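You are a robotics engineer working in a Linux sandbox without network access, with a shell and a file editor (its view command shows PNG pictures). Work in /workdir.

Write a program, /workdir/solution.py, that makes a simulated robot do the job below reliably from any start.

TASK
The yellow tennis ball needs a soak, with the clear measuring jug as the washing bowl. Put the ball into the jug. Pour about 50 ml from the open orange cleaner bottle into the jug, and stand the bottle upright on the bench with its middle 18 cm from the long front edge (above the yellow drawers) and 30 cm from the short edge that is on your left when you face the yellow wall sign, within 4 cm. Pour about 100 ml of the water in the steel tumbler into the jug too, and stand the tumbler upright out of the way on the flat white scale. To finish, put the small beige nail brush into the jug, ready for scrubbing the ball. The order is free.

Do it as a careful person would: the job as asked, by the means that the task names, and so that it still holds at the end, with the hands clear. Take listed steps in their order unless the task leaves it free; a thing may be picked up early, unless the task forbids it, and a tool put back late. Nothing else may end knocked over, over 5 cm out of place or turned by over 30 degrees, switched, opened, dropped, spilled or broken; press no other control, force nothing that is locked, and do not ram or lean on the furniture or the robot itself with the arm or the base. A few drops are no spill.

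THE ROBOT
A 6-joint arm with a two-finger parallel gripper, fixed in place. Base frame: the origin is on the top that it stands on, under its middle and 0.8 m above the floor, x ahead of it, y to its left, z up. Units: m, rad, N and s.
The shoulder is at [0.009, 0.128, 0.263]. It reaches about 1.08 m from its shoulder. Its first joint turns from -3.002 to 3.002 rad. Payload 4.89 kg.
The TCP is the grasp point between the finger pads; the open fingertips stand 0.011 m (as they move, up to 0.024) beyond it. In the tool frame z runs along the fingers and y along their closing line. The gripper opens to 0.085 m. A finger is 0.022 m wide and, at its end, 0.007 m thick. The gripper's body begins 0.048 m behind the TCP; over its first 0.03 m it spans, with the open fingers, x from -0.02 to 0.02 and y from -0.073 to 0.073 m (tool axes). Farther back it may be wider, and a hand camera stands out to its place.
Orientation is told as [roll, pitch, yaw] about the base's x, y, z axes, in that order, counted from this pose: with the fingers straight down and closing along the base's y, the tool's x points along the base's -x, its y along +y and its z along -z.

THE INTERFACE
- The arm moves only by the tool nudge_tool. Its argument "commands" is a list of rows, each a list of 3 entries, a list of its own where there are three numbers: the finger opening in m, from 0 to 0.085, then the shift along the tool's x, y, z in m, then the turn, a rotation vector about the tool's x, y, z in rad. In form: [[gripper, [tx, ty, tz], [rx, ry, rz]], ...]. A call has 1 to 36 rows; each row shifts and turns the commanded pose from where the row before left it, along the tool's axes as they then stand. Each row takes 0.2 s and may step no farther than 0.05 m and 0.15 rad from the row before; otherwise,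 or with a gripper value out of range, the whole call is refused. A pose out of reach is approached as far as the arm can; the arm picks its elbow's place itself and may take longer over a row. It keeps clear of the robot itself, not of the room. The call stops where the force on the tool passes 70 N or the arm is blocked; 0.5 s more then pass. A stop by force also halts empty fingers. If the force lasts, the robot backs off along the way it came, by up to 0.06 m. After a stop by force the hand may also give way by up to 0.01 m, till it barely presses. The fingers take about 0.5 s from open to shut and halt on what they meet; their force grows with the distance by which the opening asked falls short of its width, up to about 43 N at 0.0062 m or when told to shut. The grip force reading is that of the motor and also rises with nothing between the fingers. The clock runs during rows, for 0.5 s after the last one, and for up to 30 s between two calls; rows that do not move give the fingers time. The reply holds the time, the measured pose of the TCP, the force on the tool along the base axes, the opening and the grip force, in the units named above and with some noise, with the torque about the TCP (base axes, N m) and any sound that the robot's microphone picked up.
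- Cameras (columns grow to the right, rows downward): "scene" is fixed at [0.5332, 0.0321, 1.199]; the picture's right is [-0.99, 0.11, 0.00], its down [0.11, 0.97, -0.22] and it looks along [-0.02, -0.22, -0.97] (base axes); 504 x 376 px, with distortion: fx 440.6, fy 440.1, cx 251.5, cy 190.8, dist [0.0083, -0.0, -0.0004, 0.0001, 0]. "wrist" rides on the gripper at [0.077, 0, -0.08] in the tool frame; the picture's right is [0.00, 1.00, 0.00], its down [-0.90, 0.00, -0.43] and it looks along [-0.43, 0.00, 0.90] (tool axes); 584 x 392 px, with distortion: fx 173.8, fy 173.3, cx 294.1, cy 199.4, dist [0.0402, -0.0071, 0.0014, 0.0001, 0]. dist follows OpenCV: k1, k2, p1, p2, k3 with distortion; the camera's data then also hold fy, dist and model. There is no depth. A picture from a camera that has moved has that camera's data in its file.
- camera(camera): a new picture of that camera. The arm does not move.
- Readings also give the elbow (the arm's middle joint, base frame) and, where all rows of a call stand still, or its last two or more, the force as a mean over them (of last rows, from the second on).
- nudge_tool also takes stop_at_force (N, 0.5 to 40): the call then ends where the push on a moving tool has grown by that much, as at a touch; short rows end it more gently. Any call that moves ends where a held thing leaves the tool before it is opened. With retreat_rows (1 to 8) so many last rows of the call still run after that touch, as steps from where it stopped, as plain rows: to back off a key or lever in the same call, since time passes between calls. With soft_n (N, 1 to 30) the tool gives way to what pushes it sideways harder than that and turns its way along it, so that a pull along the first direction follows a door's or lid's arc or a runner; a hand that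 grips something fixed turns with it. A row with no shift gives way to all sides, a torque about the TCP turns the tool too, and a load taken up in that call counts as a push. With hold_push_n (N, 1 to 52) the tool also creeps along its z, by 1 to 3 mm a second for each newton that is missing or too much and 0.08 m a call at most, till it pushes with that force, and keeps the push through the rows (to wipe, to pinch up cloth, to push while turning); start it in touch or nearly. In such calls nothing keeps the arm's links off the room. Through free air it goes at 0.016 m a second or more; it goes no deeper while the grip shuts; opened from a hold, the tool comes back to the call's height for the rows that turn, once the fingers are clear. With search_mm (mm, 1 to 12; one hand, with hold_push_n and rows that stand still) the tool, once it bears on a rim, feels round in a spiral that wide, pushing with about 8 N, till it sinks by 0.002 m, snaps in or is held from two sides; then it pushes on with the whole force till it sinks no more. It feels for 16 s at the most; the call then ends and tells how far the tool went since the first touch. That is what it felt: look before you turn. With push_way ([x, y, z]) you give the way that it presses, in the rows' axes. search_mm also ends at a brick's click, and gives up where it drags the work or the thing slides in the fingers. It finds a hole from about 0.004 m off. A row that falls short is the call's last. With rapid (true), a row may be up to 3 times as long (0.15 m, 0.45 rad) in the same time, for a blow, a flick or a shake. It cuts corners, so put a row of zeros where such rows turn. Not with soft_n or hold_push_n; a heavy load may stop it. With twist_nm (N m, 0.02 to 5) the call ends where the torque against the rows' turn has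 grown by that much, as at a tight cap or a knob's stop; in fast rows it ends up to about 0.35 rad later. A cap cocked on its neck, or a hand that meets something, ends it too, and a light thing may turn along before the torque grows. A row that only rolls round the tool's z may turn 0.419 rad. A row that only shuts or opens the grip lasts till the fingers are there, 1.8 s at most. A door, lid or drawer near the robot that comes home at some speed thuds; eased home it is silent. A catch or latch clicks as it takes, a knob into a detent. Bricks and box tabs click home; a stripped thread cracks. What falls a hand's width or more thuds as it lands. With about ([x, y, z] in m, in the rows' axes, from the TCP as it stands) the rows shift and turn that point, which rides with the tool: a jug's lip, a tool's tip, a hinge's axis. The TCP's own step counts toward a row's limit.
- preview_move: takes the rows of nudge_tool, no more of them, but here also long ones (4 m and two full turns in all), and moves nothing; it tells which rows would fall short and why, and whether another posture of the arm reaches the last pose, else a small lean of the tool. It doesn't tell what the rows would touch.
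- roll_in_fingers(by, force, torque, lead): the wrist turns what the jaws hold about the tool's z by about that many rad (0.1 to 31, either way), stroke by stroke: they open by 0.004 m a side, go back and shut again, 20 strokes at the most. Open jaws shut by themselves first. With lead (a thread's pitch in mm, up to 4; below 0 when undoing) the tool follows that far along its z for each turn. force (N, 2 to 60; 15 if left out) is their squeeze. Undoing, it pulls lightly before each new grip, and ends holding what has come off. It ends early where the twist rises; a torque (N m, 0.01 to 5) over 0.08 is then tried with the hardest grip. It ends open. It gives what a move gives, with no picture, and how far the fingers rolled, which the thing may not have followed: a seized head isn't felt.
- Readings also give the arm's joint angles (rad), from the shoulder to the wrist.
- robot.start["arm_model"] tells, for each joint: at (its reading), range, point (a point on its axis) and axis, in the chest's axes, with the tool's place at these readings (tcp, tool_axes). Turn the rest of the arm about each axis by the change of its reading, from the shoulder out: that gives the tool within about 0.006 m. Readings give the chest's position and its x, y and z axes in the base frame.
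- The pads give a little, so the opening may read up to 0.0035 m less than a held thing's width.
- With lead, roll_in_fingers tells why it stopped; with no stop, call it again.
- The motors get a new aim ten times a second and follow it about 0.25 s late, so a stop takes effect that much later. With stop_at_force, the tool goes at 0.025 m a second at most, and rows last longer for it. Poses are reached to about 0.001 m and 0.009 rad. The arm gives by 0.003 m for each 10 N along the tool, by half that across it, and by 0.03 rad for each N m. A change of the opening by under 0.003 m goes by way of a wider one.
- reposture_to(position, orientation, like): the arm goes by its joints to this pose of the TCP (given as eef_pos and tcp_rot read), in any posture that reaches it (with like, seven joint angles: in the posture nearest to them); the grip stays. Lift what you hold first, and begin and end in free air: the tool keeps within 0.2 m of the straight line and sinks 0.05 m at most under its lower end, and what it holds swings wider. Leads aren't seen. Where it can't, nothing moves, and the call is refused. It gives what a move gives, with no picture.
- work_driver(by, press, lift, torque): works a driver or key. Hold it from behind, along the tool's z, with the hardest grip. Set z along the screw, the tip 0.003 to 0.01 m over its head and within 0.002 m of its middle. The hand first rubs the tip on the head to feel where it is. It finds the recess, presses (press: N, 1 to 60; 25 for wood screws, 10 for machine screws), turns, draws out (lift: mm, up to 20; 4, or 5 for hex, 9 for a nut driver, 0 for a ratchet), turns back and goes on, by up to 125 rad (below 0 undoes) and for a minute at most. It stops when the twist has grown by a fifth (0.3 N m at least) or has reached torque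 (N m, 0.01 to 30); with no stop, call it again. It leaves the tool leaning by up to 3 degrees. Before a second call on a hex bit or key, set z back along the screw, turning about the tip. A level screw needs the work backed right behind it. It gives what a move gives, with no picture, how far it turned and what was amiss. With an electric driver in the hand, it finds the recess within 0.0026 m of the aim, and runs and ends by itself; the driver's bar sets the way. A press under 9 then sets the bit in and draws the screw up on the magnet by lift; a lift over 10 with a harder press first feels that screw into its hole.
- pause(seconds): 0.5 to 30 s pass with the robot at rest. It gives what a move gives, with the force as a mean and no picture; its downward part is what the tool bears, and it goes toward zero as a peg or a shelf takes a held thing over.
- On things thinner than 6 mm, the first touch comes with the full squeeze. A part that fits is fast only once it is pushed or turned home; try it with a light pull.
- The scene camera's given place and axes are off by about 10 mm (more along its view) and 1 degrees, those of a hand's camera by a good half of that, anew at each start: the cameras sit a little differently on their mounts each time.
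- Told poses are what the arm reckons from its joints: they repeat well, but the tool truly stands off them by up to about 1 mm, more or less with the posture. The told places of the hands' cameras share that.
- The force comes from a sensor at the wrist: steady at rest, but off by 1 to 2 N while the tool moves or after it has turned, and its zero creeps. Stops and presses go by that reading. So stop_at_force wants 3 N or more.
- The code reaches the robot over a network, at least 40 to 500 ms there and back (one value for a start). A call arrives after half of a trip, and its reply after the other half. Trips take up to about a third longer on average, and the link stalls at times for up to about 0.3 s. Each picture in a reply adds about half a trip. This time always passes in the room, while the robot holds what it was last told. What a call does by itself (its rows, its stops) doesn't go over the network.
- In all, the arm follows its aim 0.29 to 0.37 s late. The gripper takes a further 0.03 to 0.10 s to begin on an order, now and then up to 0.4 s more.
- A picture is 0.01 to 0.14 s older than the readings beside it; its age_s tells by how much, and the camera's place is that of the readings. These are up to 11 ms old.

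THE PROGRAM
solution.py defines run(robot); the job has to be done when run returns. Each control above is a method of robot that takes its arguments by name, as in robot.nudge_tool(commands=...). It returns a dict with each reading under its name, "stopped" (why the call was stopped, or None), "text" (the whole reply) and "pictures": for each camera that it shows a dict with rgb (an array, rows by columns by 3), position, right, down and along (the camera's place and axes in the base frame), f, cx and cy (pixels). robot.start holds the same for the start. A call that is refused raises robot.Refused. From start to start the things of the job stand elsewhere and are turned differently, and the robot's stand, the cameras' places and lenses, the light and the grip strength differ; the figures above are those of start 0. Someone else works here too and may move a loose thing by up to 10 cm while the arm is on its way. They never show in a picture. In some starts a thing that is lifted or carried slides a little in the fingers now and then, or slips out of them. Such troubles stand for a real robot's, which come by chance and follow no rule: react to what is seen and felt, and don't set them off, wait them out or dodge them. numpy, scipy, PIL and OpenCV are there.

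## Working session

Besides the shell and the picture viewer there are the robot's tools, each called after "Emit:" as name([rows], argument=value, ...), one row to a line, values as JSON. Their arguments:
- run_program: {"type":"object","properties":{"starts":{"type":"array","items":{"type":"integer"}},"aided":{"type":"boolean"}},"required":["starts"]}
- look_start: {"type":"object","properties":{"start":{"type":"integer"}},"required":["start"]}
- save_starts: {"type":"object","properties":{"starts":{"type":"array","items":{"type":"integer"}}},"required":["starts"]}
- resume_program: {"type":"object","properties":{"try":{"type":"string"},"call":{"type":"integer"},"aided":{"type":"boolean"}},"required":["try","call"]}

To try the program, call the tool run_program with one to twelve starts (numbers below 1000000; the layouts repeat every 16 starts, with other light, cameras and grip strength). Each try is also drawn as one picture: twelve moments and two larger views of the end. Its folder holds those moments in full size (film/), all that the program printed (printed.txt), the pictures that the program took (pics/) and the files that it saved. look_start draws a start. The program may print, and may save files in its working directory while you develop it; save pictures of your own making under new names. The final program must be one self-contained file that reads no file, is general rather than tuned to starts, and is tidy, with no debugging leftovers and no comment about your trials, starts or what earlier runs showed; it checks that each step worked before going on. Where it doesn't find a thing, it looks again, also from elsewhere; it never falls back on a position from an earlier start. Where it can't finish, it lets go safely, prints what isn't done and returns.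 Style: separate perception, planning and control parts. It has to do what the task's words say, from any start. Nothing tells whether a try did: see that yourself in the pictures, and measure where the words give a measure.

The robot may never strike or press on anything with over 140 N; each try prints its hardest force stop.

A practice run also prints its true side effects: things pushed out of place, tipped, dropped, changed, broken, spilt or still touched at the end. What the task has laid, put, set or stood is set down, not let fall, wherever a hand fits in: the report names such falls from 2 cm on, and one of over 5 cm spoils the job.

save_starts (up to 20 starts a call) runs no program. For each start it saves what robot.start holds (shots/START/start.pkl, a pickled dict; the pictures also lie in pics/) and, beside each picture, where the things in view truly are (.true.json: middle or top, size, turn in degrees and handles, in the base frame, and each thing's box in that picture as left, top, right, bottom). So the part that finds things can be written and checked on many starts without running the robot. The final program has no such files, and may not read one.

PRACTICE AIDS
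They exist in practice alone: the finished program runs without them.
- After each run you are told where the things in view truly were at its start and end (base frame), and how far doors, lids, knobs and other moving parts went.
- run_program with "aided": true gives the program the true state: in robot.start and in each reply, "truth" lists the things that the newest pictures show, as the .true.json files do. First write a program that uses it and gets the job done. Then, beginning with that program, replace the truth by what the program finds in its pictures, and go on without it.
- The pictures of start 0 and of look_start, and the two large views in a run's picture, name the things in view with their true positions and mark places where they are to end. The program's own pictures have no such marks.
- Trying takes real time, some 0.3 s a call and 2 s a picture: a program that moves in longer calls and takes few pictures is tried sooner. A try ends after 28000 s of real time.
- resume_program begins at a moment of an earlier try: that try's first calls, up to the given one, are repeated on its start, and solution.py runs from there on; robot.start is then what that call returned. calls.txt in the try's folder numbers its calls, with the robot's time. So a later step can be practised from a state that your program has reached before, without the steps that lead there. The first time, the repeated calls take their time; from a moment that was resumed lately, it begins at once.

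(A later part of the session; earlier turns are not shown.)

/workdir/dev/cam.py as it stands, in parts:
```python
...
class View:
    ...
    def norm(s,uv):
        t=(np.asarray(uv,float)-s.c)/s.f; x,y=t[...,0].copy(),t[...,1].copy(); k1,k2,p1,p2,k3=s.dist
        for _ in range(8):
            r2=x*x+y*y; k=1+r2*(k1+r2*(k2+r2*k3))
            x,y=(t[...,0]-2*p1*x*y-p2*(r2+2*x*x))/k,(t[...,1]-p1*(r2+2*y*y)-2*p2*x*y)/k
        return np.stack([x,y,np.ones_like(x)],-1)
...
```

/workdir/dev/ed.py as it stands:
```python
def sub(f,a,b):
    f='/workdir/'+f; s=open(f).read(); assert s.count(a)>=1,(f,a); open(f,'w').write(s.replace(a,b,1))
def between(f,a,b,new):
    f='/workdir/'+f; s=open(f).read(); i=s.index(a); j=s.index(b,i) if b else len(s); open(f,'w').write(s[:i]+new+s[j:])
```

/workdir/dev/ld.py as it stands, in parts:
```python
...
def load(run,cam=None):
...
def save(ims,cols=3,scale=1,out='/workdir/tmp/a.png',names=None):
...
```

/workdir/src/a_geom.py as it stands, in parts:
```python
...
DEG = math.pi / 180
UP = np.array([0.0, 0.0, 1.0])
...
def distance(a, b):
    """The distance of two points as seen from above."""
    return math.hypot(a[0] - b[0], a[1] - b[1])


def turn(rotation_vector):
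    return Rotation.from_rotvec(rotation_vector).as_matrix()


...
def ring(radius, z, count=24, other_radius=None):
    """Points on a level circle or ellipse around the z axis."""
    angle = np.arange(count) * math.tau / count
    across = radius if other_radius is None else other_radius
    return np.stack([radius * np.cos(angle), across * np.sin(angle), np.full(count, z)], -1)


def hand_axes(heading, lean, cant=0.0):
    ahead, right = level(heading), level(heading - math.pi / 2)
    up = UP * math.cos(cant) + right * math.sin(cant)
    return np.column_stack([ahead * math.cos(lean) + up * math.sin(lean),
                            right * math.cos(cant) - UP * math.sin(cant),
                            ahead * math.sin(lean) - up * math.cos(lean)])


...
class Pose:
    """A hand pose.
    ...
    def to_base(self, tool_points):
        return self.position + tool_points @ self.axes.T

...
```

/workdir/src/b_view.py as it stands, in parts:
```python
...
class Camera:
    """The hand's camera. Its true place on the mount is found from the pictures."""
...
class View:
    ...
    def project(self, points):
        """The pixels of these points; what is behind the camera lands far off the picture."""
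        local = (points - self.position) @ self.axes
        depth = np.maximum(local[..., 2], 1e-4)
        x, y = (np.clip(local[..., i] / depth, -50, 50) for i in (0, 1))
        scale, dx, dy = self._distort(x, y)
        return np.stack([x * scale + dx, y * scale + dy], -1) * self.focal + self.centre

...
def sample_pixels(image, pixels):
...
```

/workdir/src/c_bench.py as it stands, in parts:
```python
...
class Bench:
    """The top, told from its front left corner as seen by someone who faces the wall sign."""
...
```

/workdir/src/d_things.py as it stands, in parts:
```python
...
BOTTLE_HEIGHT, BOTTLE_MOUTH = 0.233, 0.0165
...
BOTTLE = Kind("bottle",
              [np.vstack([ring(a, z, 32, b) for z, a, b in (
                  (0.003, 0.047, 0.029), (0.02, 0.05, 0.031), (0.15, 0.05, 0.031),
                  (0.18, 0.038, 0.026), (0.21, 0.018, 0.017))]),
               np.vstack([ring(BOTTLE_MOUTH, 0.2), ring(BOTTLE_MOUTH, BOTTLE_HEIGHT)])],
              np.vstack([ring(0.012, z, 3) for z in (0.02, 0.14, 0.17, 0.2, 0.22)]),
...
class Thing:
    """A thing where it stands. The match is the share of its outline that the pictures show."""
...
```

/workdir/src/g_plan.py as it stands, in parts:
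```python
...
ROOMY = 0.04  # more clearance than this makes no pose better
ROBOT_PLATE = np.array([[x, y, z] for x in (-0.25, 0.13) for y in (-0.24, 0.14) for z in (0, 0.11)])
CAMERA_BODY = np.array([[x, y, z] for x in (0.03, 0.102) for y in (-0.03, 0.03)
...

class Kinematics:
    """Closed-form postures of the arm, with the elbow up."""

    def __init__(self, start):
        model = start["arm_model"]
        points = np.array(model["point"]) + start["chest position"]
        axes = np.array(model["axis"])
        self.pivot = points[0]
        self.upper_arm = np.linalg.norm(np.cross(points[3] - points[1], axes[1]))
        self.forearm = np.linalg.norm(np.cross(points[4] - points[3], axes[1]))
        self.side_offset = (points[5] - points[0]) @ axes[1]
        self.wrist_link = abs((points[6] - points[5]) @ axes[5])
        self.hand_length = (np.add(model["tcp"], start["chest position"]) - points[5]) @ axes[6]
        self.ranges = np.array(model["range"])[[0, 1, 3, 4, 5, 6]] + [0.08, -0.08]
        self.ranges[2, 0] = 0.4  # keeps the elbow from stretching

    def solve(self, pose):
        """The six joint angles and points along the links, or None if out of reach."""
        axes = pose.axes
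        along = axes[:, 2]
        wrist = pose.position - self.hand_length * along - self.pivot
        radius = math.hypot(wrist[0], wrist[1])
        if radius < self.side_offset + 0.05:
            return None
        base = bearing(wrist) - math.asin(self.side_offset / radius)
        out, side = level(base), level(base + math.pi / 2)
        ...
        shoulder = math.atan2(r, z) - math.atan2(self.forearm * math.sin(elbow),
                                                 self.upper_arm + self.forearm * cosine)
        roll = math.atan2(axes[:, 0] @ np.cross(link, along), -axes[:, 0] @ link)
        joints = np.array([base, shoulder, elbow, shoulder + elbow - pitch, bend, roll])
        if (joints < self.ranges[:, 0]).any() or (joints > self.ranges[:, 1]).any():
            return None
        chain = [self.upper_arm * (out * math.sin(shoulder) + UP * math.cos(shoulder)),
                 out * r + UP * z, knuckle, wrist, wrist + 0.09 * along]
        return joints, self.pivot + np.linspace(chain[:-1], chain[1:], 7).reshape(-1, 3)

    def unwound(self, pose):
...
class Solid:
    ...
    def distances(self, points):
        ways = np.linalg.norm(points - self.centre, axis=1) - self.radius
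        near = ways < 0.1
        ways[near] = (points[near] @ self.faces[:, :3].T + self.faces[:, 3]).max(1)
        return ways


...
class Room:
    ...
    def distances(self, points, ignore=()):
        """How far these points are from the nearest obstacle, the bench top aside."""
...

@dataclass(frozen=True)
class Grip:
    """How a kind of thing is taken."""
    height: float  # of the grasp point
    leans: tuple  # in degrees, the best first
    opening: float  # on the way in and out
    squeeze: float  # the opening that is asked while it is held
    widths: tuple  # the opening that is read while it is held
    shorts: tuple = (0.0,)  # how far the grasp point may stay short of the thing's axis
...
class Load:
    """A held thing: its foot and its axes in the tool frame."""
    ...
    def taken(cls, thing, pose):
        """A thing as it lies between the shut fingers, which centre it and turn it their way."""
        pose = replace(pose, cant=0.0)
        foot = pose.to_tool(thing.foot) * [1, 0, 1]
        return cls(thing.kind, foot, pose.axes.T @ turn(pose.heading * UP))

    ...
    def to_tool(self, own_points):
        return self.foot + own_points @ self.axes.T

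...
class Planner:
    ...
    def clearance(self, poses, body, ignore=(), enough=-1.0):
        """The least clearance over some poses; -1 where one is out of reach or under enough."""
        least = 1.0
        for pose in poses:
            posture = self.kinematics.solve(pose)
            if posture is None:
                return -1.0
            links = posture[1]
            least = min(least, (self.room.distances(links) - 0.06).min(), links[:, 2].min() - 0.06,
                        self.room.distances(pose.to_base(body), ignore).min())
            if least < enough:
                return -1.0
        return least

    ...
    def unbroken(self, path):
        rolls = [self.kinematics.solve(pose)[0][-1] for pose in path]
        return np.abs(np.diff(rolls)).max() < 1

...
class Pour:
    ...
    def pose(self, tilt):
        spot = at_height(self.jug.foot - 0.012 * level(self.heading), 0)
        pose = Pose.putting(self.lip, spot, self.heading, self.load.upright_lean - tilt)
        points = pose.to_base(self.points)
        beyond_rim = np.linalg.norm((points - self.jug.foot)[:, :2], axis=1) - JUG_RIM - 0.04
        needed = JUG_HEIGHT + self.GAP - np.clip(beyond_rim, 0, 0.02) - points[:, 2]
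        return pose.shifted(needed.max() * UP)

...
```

```bash
cd /workdir && python3 - <<'E'
exec(open('/workdir/dev/ed.py').read())
f='src/g_plan.py'
sub(f,"self.ranges[2, 0] = 0.4  # keeps the elbow from stretching","self.ranges[2] = 0.4, 2.68  # keeps the elbow from stretching and from folding")
sub(f,'"""The six joint angles and points along the links, or None if out of reach."""','"""The posture for a hand pose, or None if it is out of reach."""')
sub(f,'''        return joints, self.pivot + np.linspace(chain[:-1], chain[1:], 7).reshape(-1, 3)
''','''        trunk = np.vstack([np.linspace(-self.pivot[2] * UP, 0.05 * UP, 8),
                           np.linspace(0, chain[0], 11) + self.side_offset * side])
        links = np.linspace(chain[:-1], chain[1:], 7).reshape(-1, 3)
        return Posture(joints, self.pivot + links, self.pivot + trunk)
''')
sub(f,"class Kinematics:",'''@dataclass(frozen=True)
class Posture:
    joints: np.ndarray
    links: np.ndarray  # points on the middle line of the forearm and the wrist
    trunk: np.ndarray  # points on the middle line of the column and the upper arm


class Kinematics:''')
between(f,"            links = posture[1]","            if least < enough",'''            points = pose.to_base(body)
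            off_trunk = spatial.distance.cdist(points, posture.trunk).min() - TRUNK_RADIUS
            if off_trunk < 0:
                return -1.0
            least = min(least, self.room.distances(points, ignore).min(), off_trunk + 0.015,
                        self.room.distances(posture.links).min() - LINK_RADIUS,
                        posture.links[:, 2].min() - LINK_RADIUS)
''')
sub(f,"self.kinematics.solve(pose)[0][-1]","self.kinematics.solve(pose).joints[-1]")
sub(f,"ROBOT_PLATE =","LINK_RADIUS, TRUNK_RADIUS = 0.06, 0.11\nROBOT_PLATE =")
E
python3 dev/t_plan.py | cut -c1-170
python3 - <<'E'
exec(open('/workdir/dev/ld.py').read())
V,T,cam=load('015_start0'); print(list(V))
ks=['n15','n18','bottle60','bottle70','bottle78','bottle85','bottle88','bottle90','bottle92','bottle93','bottle95',"bottle95'''"]
save([V[k].rgb for k in ks],3,0.85,names=ks)
E
```

```text
t0 |bo 270 58 0 7 c33 p270 0.34 s 60 c46 0.34 |tu  80 35 0 0 c45 p 80 0.27 s-30 c45 0.39 |ba   0 45 0 0 c45 r 20 0.21 |br 105  0 0 20 c36 r110 0.23 3s
t1 |bo 102 58 0 7 c25 p100 0.34 s340 c21 0.34 |tu 320 35 0 0 c45 p320 0.27 s300 c40 0.27 |ba 230  0 0 0 c41 r230 0.21 |br 259  0 0 0 c45 r260 0.20 2s
t2 |bo 215 58 0 7 c24 p230 0.34 s280 c40 0.34 |tu 280 35 0 0 c48 p280 0.27 s210 c43 0.30 |ba 200  0 0 0 c43 r200 0.21 |br 200 15 24 20 c13 r200 0.21 2s
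t3 |bo 192 58 0 7 c13 p250 0.34 s 60 c46 0.34 |tu 150 35 0 0 c48 p130 0.27 s-20 c32 0.27 |ba  20  0 0 0 c43 r 20 0.21 |br   6  0 -24 0 c-2 r 20 0.24 2s
t4 |bo 197 58 0 7 c21 p240 0.32 s 60 c49 0.31 |tu 240 35 0 0 c40 p240 0.27 s220 c43 0.30 |ba 220  0 0 0 c46 r220 0.21 |br 308  0 -24 0 c56 r310 0.21 2s
t5 |bo 298 58 0 7 c41 p300 0.34 s 60 c46 0.34 |tu  70 35 0 0 c47 p 70 0.27 s-30 c43 0.27 |ba 270 45 0 0 c40 r270 0.21 |br 227 30 0 0 c51 r230 0.20 2s
t6 |bo 211 58 0 7 c24 p240 0.32 s 70 c57 0.31 |tu 230 35 0 0 c40 p230 0.27 s190 c33 0.30 |ba 190  0 0 0 c41 r190 0.21 |br 207  0 0 0 c52 r210 0.20 2s
t7 |bo 183 58 0 7 c24 p250 0.34 s 60 c49 0.34 |tu 110 35 0 0 c45 p110 0.27 s210 c43 0.30 |ba 210  0 0 0 c43 r210 0.21 |br 125  0 0 0 c49 r130 0.20 2s
t8 |bo 286 58 0 7 c33 p290 0.34 s280 c40 0.34 |tu 280 35 0 0 c48 p280 0.27 s260 c46 0.27 |ba 260  0 0 0 c50 r260 0.21 |br 272 45 -12 0 c45 r270 0.20 2s
t9 |bo  90 58 0 7 c40 p 90 0.34 s 60 c48 0.34 |tu 150 35 0 0 c48 p130 0.27 s210 c43 0.27 |ba 230  0 0 0 c44 r230 0.21 |br 217  0 0 0 c51 r220 0.20 2s
10 |bo 270 58 0 7 c33 p270 0.34 s280 c46 0.34 |tu 280 35 0 0 c48 p280 0.27 s190 c29 0.27 |ba 190  0 0 0 c41 r190 0.21 |br 274 45 0 20 c45 r270 0.23 3s
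11 |bo 284 58 0 7 c43 p280 0.34 s 60 c41 0.34 |tu  90 35 0 0 c48 p 90 0.27 s-30 c40 0.27 |ba  30  0 0 0 c42 r 30 0.21 |br 174  0 0 0 c40 r170 0.20 2s
13 |bo 270 58 0 7 c20 p270 0.34 s 60 c49 0.34 |tu 230 35 0 0 c 8 p230 0.27 s230 c46 0.27 |ba 230  0 0 0 c41 r230 0.21 |br 227  0 0 0 c52 r230 0.20 2s
14 |bo 270 58 0 7 c33 p270 0.34 s280 c45 0.34 |tu 280 35 0 0 c48 p280 0.27 s250 c43 0.30 |ba 310  0 0 0 c17 r310 0.21 |br 225  0 0 0 c44 r220 0.20 2s
15 |bo 235 58 0 7 c17 p230 0.34 s280 c40 0.34 |tu 280 35 0 0 c48 p280 0.27 s260 c41 0.27 |ba 260  0 0 0 c46 r260 0.21 |br 246 45 -12 0 c44 r250 0.20 2s
['start', 'n1', 'n2', 'n3', 'n4', 'n5', 'n6', 'n7', 'n8', 'n9', 'n10', 'n11', 'n12', 'n13', 'n14', 'n15', 'n16', 'n17', 'n18', 'bottle60', 'bottle70', 'bottle78', 'bottle82', 'bottle85', 'bottle87', 'bottle88', 'bottle89', 'bottle89.5', 'bottle90', 'bottle90.5', 'bottle91', 'bottle92', 'bottle93', 'bottle95', "bottle95'", "bottle95''", "bottle95'''", "bottle91'", "bottle90'", "bottle89'", "bottle88'", "bottle85'", "bottle82'", "bottle70'", 'bottle0', 'n45', 'n46', 'n47', 'n48', 'n49', 'n50', 'n51', 'n52', 'n53', 'n54', 'tumbler20', 'tumbler30', 'tumbler40', 'tumbler55', 'tumbler62', 'tumbler69', "tumbler69'", "tumbler69''", "tumbler40'", "tumbler30'", 'tumbler0', 'n66', 'n67', 'n68', 'n69', 'n70', 'n71', 'n72', 'n73', 'n74', 'n75', 'n76', 'n77', 'n78', 'n79', 'n80', 'n81', 'n82', 'n83', 'n84', 'n85', 'n86', 'n87', 'n88', 'n89']
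```

View /workdir/tmp/a.png

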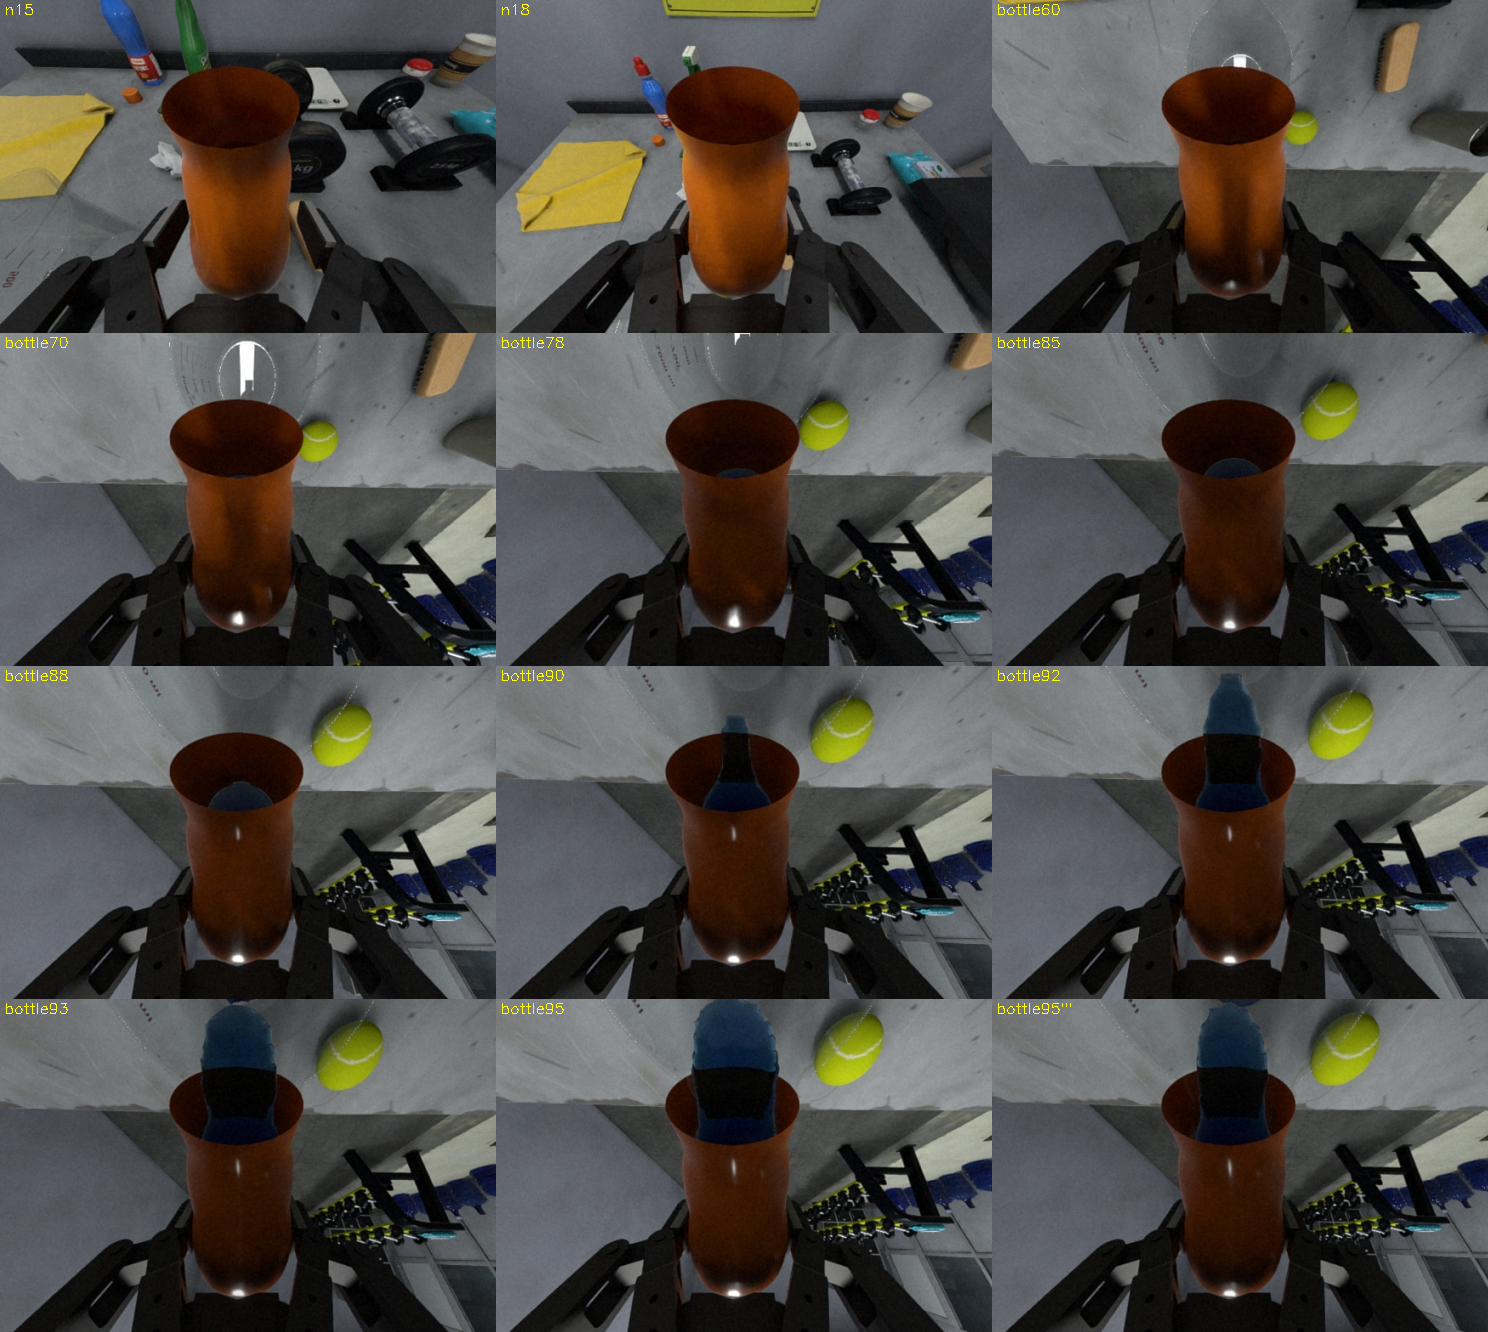

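```bash
cd /workdir && python3 - <<'E'
exec(open('/workdir/dev/ld.py').read())
V,T,cam=load('015_start0'); V2,_,_=load('015_start2'); V7,_,_=load('015_start7')
ks=['n54','tumbler20','tumbler30','tumbler40','tumbler55',"tumbler69''","tumbler40'","tumbler30'",'n67']
save([V[k].rgb*1.5 for k in ks]+[V2['tumbler30'].rgb*1.5,V7['tumbler30'].rgb*1.5,V['n89'].rgb],3,0.85,names=ks+['2','7','end'])
E
```

```text
(no output)
```

View /workdir/tmp/a.png

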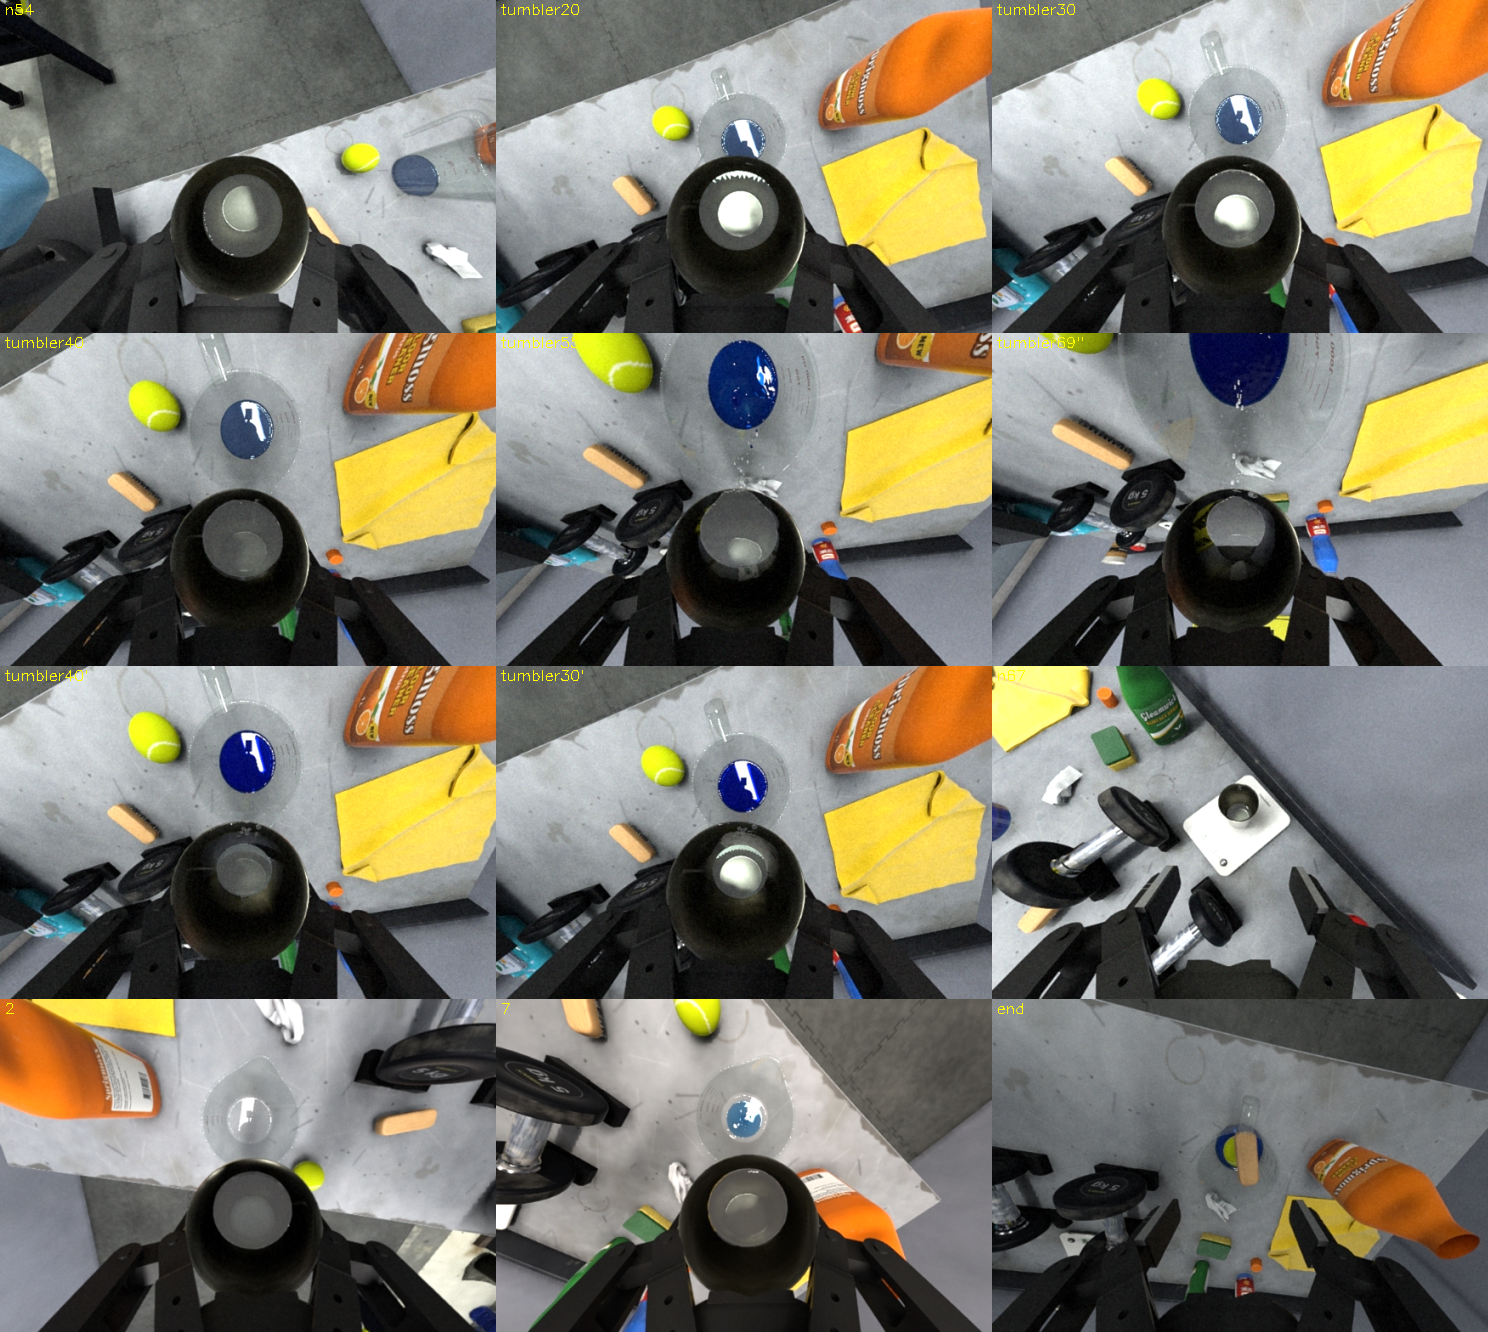

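```bash
cd /workdir && python3 - <<'E'
exec(open('/workdir/dev/ld.py').read())
ims=[];n=[]
for r in (0,2,3,7):
    V,T,cam=load('015_start%d'%r)
    for k in ['n18','bottle78','bottle88','bottle91','bottle93','bottle95',"bottle95'''","bottle91'"]:
        ims.append(V[k].rgb[:370,185:395]*1.3); n.append('%d %s'%(r,k))
save(ims,8,0.9,names=n)
E
grep -h "width\|touch" runs/015_start[0237]/notes.txt
```

```text
 66.0 #15 width 0.0615 42.9
186.2 #45 touch True [-0.2 -0.7  1.7]
213.6 #51 width 0.0659 41.4
286.4 #66 touch True [0.6 0.  0.5]
314.5 #72 width 0.0521 8.6
366.3 #83 width 0.0357 42.8
 66.9 #15 width 0.0617 32.8
160.0 #45 touch True [0.  0.5 3.9]
184.9 #51 width 0.0663 30.9
251.1 #66 touch True [ 0.5 -0.5  0.6]
276.0 #72 width 0.0535 7.2
322.0 #83 width 0.0389 32.6
 73.0 #15 width 0.0616 40.8
162.5 #45 touch True [-0.6 -0.5  0.7]
187.0 #51 width 0.0668 39.1
    return self.follow(line(self.pose, goal, pivot), pace, touch)
 77.3 #15 width 0.0616 31.6
204.6 #45 touch True [0.  0.2 7.1]
233.4 #51 width 0.0664 30.1
314.8 #66 touch True [ 0.8 -0.3  0.1]
344.2 #72 width 0.0527 6.9
398.1 #83 width 0.036 31.7
```

View /workdir/tmp/a.png

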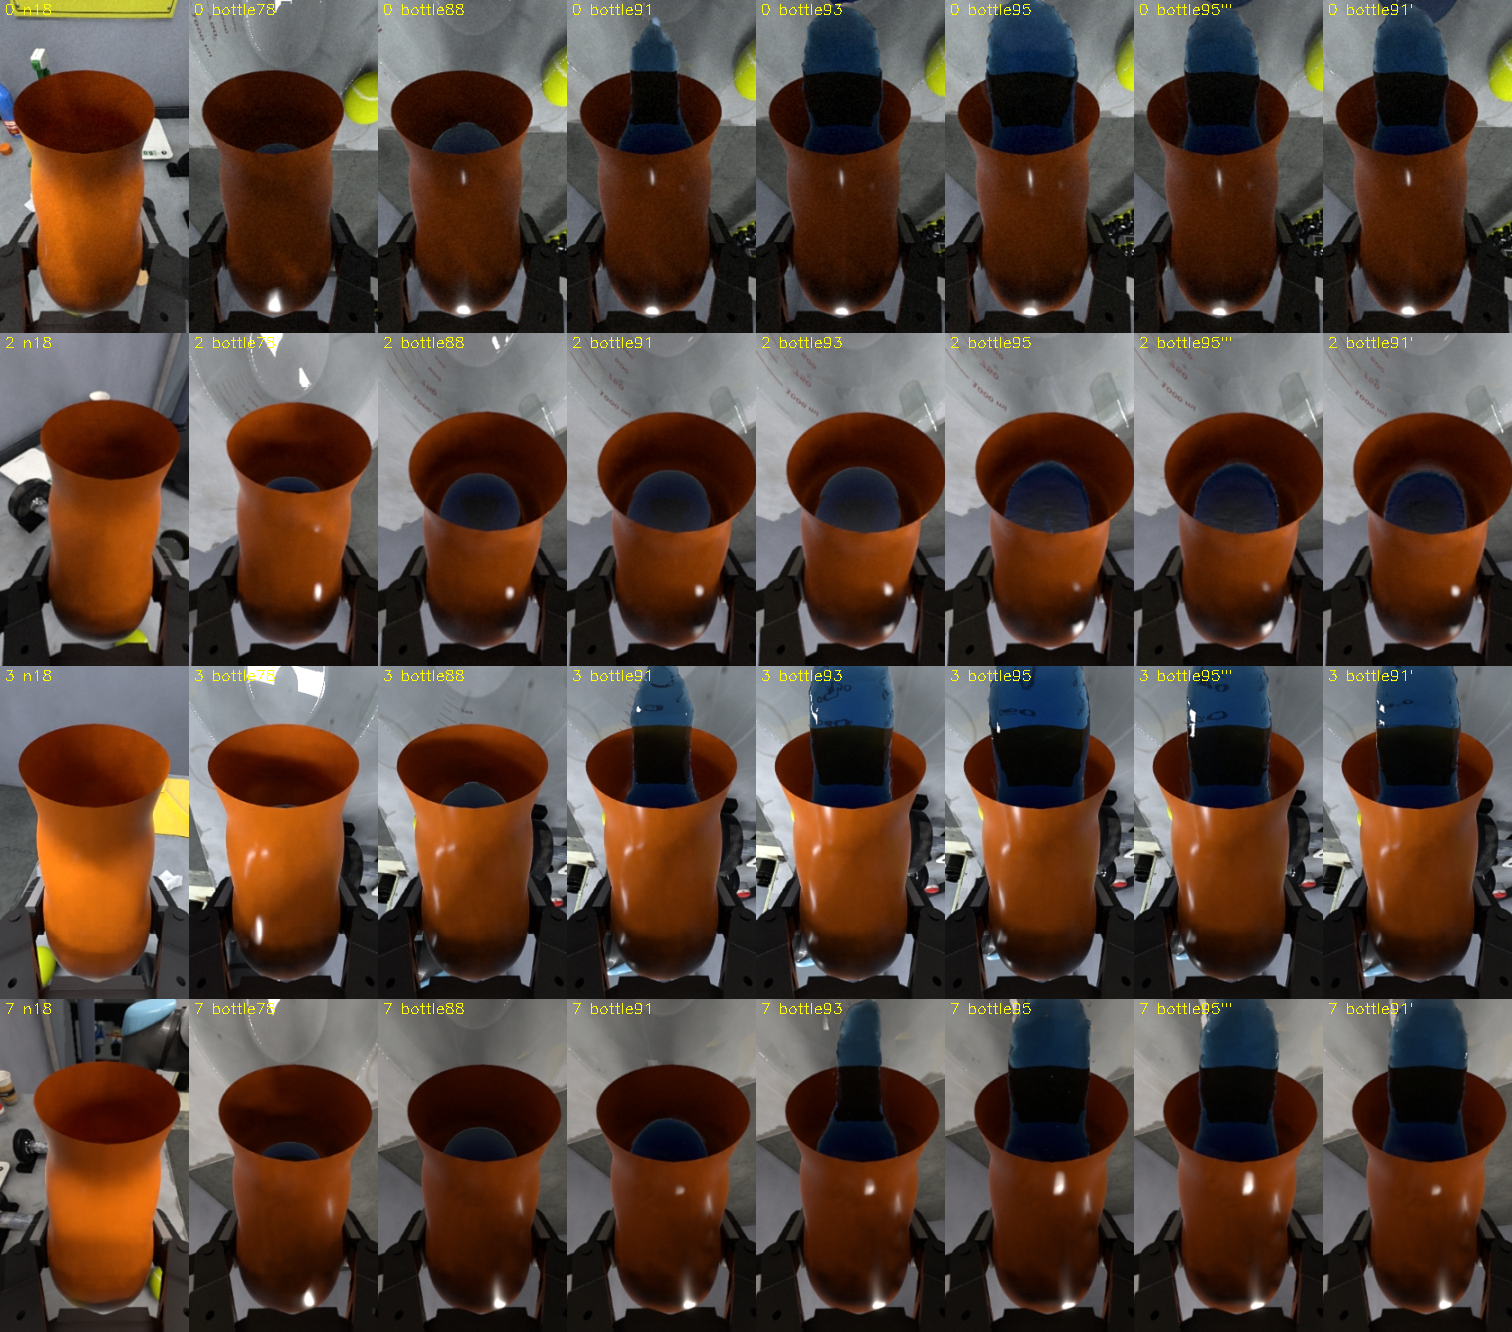

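```bash
cd /workdir && python3 - <<'E'
exec(open('/workdir/dev/ld.py').read())
ims=[];n=[]
for r in (0,3):
    V,T,cam=load('015_start%d'%r)
    for k in ['bottle89','bottle89.5','bottle90','bottle90.5','bottle91','bottle92','bottle93','bottle95',"bottle95'","bottle95''","bottle95'''","bottle91'","bottle90'","bottle89'","bottle88'","bottle85'","bottle82'","bottle70'"]:
        ims.append(V[k].rgb[:200,195:375]*1.5); n.append('%s %.1f'%(k[6:],V[k].reading['time']))
save(ims,9,0.93,names=n)
E
```

```text
(no output)
```

View /workdir/tmp/a.png

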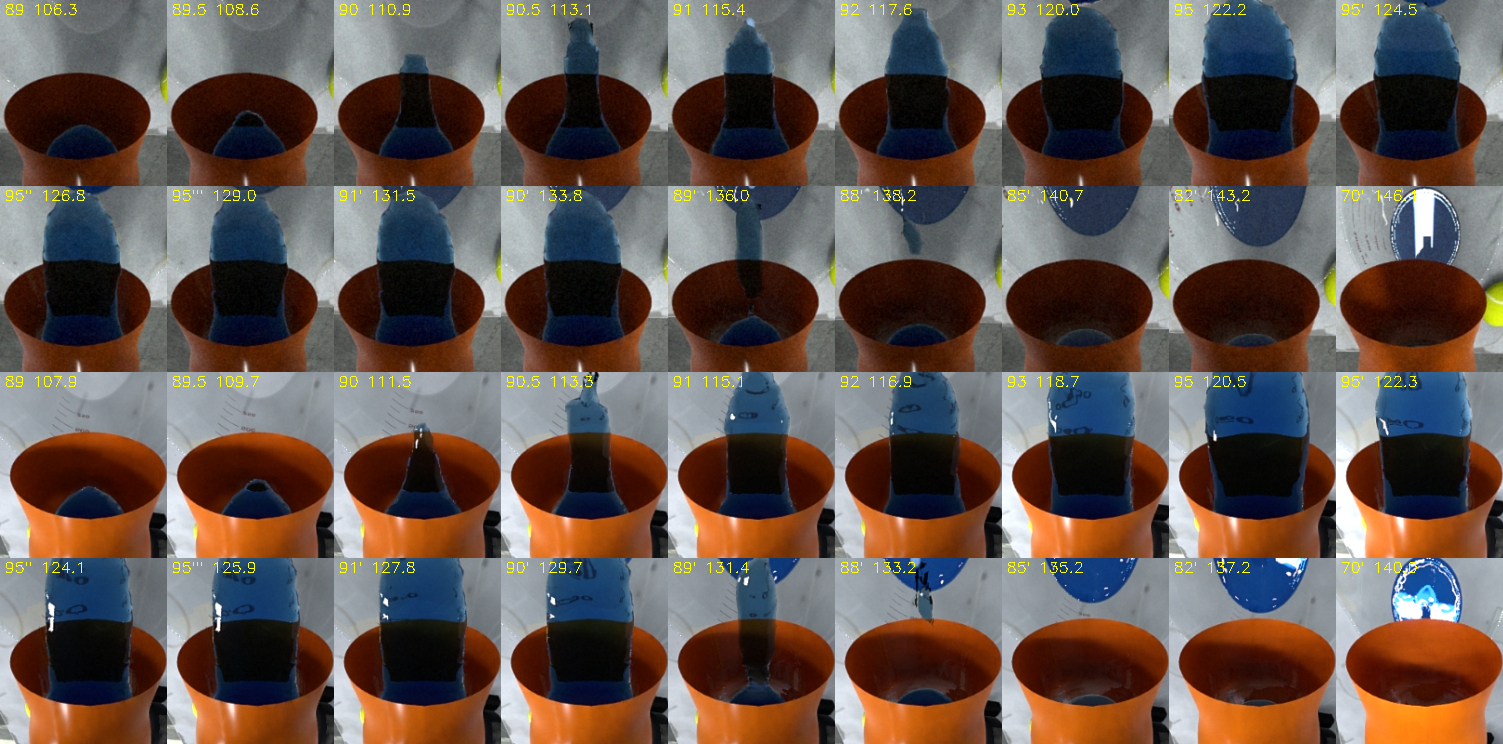

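```bash
cd /workdir && cat >> dev/ld.py <<'E'
def loadrun(r):
    cam=Camera(); C=pickle.load(open(f'/workdir/runs/{r}/cal.pkl','rb')); cam.mount_error=C[0]
    V,T,_=load(r,cam); return V,T,Bench(C[1],C[2])
def draw(im,px,col=(0,255,0),s=1):
    for p in np.atleast_2d(px):
        q=np.round((p+0.5)*s-0.5).astype(int)
        if 0<=q[0]<im.shape[1] and 0<=q[1]<im.shape[0]: im[q[1],q[0]]=col
    return im
def big(im,s): return cv2.resize(np.asarray(im,np.float32),None,fx=s,fy=s,interpolation=cv2.INTER_CUBIC)
E
cat > src/e_held.py <<'E'


# ======================================================================================
# Perception: what the hand holds, and the liquids
# ======================================================================================

def snap(view, curve, edges, start, spread, windows):
    """Fits a closed curve, given as points by curve(values), to the edges in a picture.

    edges(pixels, normals, offsets) tells the edge strength at those offsets along the normals.
    The values are kept near their start by their spread. The search narrows by the windows,
    in pixels. Gives the values and the share of the visible curve that lies on an edge.
    """
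    values = np.array(start, float)
    for window in windows:
        pixels = view.project(curve(values))
        tangents = np.roll(pixels, -1, 0) - np.roll(pixels, 1, 0)
        normals = tangents[:, ::-1] * [1, -1] / (np.linalg.norm(tangents, axis=1)[:, None] + 1e-9)
        normals *= np.sign(((pixels - pixels.mean(0)) * normals).sum())
        offsets = np.arange(-window - 3, window + 3.1, 0.5)
        across = pixels[:, None] + offsets[:, None] * normals[:, None]
        visible = ndimage.minimum_filter1d(sample_pixels(view.clear, across), 9) > 0.99
        strength = edges(across) * visible * (np.abs(offsets) <= window)
        best = np.clip((strength / (1 + (offsets / window) ** 2)).argmax(1), 1, len(offsets) - 2)
        before, peak, after = (strength[np.arange(len(best)), best + k] for k in (-1, 0, 1))
        found = offsets[best] + np.clip(
            0.25 * (before - after) / np.minimum(before - 2 * peak + after, -1e-9), -0.5, 0.5)
        weights = np.clip(peak, 0, 1)

        def misses(trial):
            return ((view.project(curve(trial)) - pixels) * normals).sum(1) - found

        def misfit(trial):
            tolerance = max(0.5, window / 6)
            miss = misses(trial) / tolerance
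            robust = np.sign(miss) * np.sqrt(weights * np.log1p(miss ** 2))
            return np.append(robust, (trial - start) / spread)

        values = optimize.least_squares(misfit, values, x_scale=spread, max_nfev=30).x
    on_edge = (np.abs(misses(values)) < 1.2) & (weights > 0.25)
    return values, on_edge.sum() / (visible[:, len(offsets) // 2].sum() + 5)


def colour_edges(view, usual):
    """Edge strength as the change of the log colour, as a share of the usual change."""
    logs = np.log(cv2.GaussianBlur(view.rgb, (0, 0), 0.8) + 10)

    def edges(across):
        slope = ndimage.gaussian_filter1d(sample_pixels(logs, across), 1.5, axis=1, order=1)
        return np.linalg.norm(slope, axis=-1) / usual
    return edges


def falling_edges(image, usual):
    """Edge strength as the outward drop of an image, as a share of the usual drop."""
    def edges(across):
        return -ndimage.gaussian_filter1d(sample_pixels(image, across), 2, axis=1, order=1) / usual
    return edges
E
cat > dev/t_mouth.py <<'E'
exec(open('/workdir/dev/ld.py').read())
def moved(L,v):
    R=turn([v[4],v[3],0]); return Load(L.kind,R@L.foot+v[:3],R@L.axes)
L0=Load.taken(Thing(BOTTLE,np.array([.007,0,0])),Pose(np.array([0,0,.148]),0,58*DEG)); rim=ring(BOTTLE_MOUTH,BOTTLE_HEIGHT,90)
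ims=[]
for r in (0,2,3,7):
    V,T,b=loadrun('015_start%d'%r); L=L0; print(r)
    for k in ['n15','n16','n18','bottle60','bottle70','bottle78','bottle82','bottle85','bottle88','bottle91','bottle95',"bottle88'",'bottle0','n45']:
        v=V[k]; t0=time.time()
        cv=lambda p:v.hand_position+moved(L0,p).to_tool(rim)@v.hand_axes.T
        p,sh=snap(v,cv,colour_edges(v,0.04),np.zeros(5),np.array([.004,.003,.004,.1,.03]),(30,20,12,6,3,2))
        M=moved(L0,p); print('%10s'%k,(p[:3]*1000).round(1),(p[3:]/DEG).round(2),'mouth',(M.to_tool(np.array([0,0,.233]))*1000).round(1),'%.2f %.2fs'%(sh,time.time()-t0))
        if k in('n15','bottle60','bottle88','n45'): ims.append(draw(big(v.rgb*1.3,2),v.project(cv(p)),s=2)[100:460,340:850])
save(ims,4,0.75)
E
python3 dev/t_mouth.py
```

```text
0
       n15 [-0.7  0.7  0.3] [-0.16 -0.18] mouth [ 75.2   0.6 -38.5] 0.94 0.03s
       n16 [-0.1  2.   1.6] [-0.22 -0.  ] mouth [ 75.8   2.  -37.2] 0.94 0.03s
       n18 [-0.9  1.2  1.9] [-0.29  0.97] mouth [ 75.1   1.8 -36.8] 0.94 0.03s
  bottle60 [1.4 1.2 2.4] [-0.2   0.81] mouth [ 77.3   1.8 -36.5] 0.95 0.03s
  bottle70 [1.7 1.3 2.1] [-0.22  0.75] mouth [ 77.6   1.8 -36.7] 0.95 0.03s
  bottle78 [1.9 1.1 2.1] [-0.08  0.64] mouth [ 77.7   1.5 -36.9] 0.95 0.03s
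  bottle82 [2.2 1.2 2.1] [-0.07  0.77] mouth [ 78.    1.7 -36.9] 0.95 0.03s
  bottle85 [2.2 1.3 1.8] [-0.09  0.67] mouth [ 78.    1.7 -37.2] 0.95 0.03s
  bottle88 [2.1 1.1 1.8] [-0.01  0.75] mouth [ 77.9   1.7 -37.3] 0.95 0.03s
  bottle91 [2.1 1.1 1.6] [-0.16  0.74] mouth [ 78.    1.6 -37.2] 0.94 0.03s
  bottle95 [2.2 1.1 1.2] [-0.29  0.85] mouth [ 78.2   1.7 -37.5] 0.94 0.03s
 bottle88' [2.2 1.1 2.1] [0.   0.73] mouth [ 78.    1.6 -37. ] 0.95 0.03s
   bottle0 [-0.9  1.4  1.9] [-0.01  0.89] mouth [ 74.9   2.  -37.2] 0.95 0.02s
       n45 [-1.7  1.2  1. ] [-0.01  0.78] mouth [ 74.1   1.7 -38.1] 0.95 0.02s
2
       n15 [0.8 1.1 0.5] [ 0.28 -0.46] mouth [ 76.4   0.8 -38.9] 0.95 0.04s
       n16 [0.8 1.4 1. ] [-0.27 -0.53] mouth [ 76.8   1.1 -37.8] 0.92 0.05s
       n18 [0.7 0.7 0.9] [-0.39  0.43] mouth [ 76.7   1.  -37.6] 0.93 0.03s
  bottle60 [2.  0.5 2.3] [0.43 0.23] mouth [ 77.5   0.6 -37.4] 0.95 0.02s
  bottle70 [2.3 0.5 2.4] [1.23 0.41] mouth [ 77.2   0.8 -38.3] 0.95 0.03s
  bottle78 [2.5 0.4 2.5] [1.48 0.27] mouth [ 77.3   0.5 -38.5] 0.95 0.02s
  bottle82 [2.  0.2 2.3] [ 3.96 -0.01] mouth [ 74.9   0.2 -42. ] 0.95 0.02s
  bottle85 [1.8 0.5 2.1] [ 5.7 -0.3] mouth [ 73.4   0.3 -44.3] 0.95 0.02s
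  bottle88 [2.  0.5 2. ] [ 5.7 -0.2] mouth [ 73.5   0.4 -44.4] 0.95 0.02s
  bottle91 [2.  0.6 1.9] [ 5.87 -0.1 ] mouth [ 73.4   0.6 -44.7] 0.95 0.03s
  bottle95 [2.1 0.2 2.5] [ 5.99 -0.17] mouth [ 73.4   0.1 -44.3] 0.95 0.03s
 bottle88' [1.8 0.5 2.2] [ 6.11 -0.11] mouth [ 73.    0.5 -44.8] 0.95 0.03s
   bottle0 [-7.4  1.1 -7. ] [-7.96 -1.19] mouth [ 73.1   0.4 -35.2] 0.71 0.05s
       n45 [-7.5  1.3 -7.2] [-8.92 -1.54] mouth [ 73.5   0.4 -34.1] 0.69 0.07s
3
       n15 [-0.4  0.7 -1.4] [-0.11  0.03] mouth [ 75.5   0.7 -40.4] 0.95 0.02s
       n16 [-0.  -0.2 -0.7] [-0.49 -0.36] mouth [ 76.1  -0.5 -39.2] 0.95 0.03s
       n18 [-0.2 -0.3 -0.4] [-0.4  -0.24] mouth [ 75.8  -0.5 -38.9] 0.95 0.03s
  bottle60 [ 1.  -0.5  0.7] [-0.46 -0.31] mouth [ 77.1  -0.7 -37.7] 0.95 0.02s
  bottle70 [ 1.8 -0.   1. ] [-0.34 -0.46] mouth [ 77.8  -0.3 -37.7] 0.95 0.03s
  bottle78 [ 1.9 -0.1  1.1] [-0.4  -0.29] mouth [ 77.9  -0.3 -37.5] 0.95 0.03s
  bottle82 [ 1.9 -0.1  0.7] [-0.43 -0.35] mouth [ 78.   -0.4 -37.8] 0.95 0.02s
  bottle85 [ 2.1 -0.4  0.9] [-0.49 -0.41] mouth [ 78.2  -0.7 -37.6] 0.95 0.02s
  bottle88 [ 1.8 -0.4  0.6] [-0.46 -0.51] mouth [ 77.9  -0.7 -37.9] 0.95 0.02s
  bottle91 [ 1.9 -0.4  0.7] [-0.46 -0.34] mouth [ 78.   -0.7 -37.8] 0.94 0.02s
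  bottle95 [2.2 0.  0.6] [-0.36 -0.4 ] mouth [ 78.2  -0.3 -38. ] 0.93 0.03s
 bottle88' [ 1.9 -0.2  0.9] [-0.36 -0.52] mouth [ 77.9  -0.5 -37.7] 0.95 0.02s
   bottle0 [-0.2 -0.5  0.3] [-0.08 -0.22] mouth [ 75.6  -0.7 -38.7] 0.95 0.03s
       n45 [-0.2 -0.7  0.4] [-0.14 -0.37] mouth [ 75.7  -0.9 -38.5] 0.95 0.02s
7
       n15 [-0.   0.3  0.4] [0.83 0.1 ] mouth [ 75.2   0.4 -39.8] 0.95 0.03s
       n16 [0.7 1.5 1.6] [0.24 1.25] mouth [ 76.4   2.4 -37.9] 0.95 0.03s
       n18 [-0.1  1.5  0.2] [-0.38  0.95] mouth [ 76.    2.2 -38.4] 0.92 0.04s
  bottle60 [0.6 1.2 0.8] [1.45 0.54] mouth [ 75.4   1.6 -40.2] 0.95 0.02s
  bottle70 [0.6 1.3 1.1] [1.71 0.59] mouth [ 75.2   1.7 -40.3] 0.95 0.03s
  bottle78 [0.9 0.9 1.3] [1.7  0.67] mouth [ 75.5   1.4 -40. ] 0.95 0.02s
  bottle82 [1.  1.  1.1] [1.78 0.66] mouth [ 75.5   1.5 -40.4] 0.95 0.02s
  bottle85 [1.  1.  0.9] [1.73 0.5 ] mouth [ 75.6   1.3 -40.4] 0.95 0.02s
  bottle88 [1.3 1.2 0.8] [1.74 0.68] mouth [ 75.9   1.7 -40.5] 0.95 0.02s
  bottle91 [1.3 1.1 0.8] [1.71 0.5 ] mouth [ 75.9   1.4 -40.6] 0.95 0.03s
  bottle95 [1.4 1.3 0.6] [1.69 0.55] mouth [ 76.    1.7 -40.8] 0.92 0.03s
 bottle88' [1.3 0.9 1.2] [1.87 0.36] mouth [ 75.8   1.1 -40.4] 0.95 0.03s
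   bottle0 [-0.7  1.   0.1] [2.03 0.56] mouth [ 73.6   1.3 -41.7] 0.89 0.03s
       n45 [-4.7  0.4  4. ] [1.56 0.42] mouth [ 70.    0.6 -37.1] 0.95 0.03s
```

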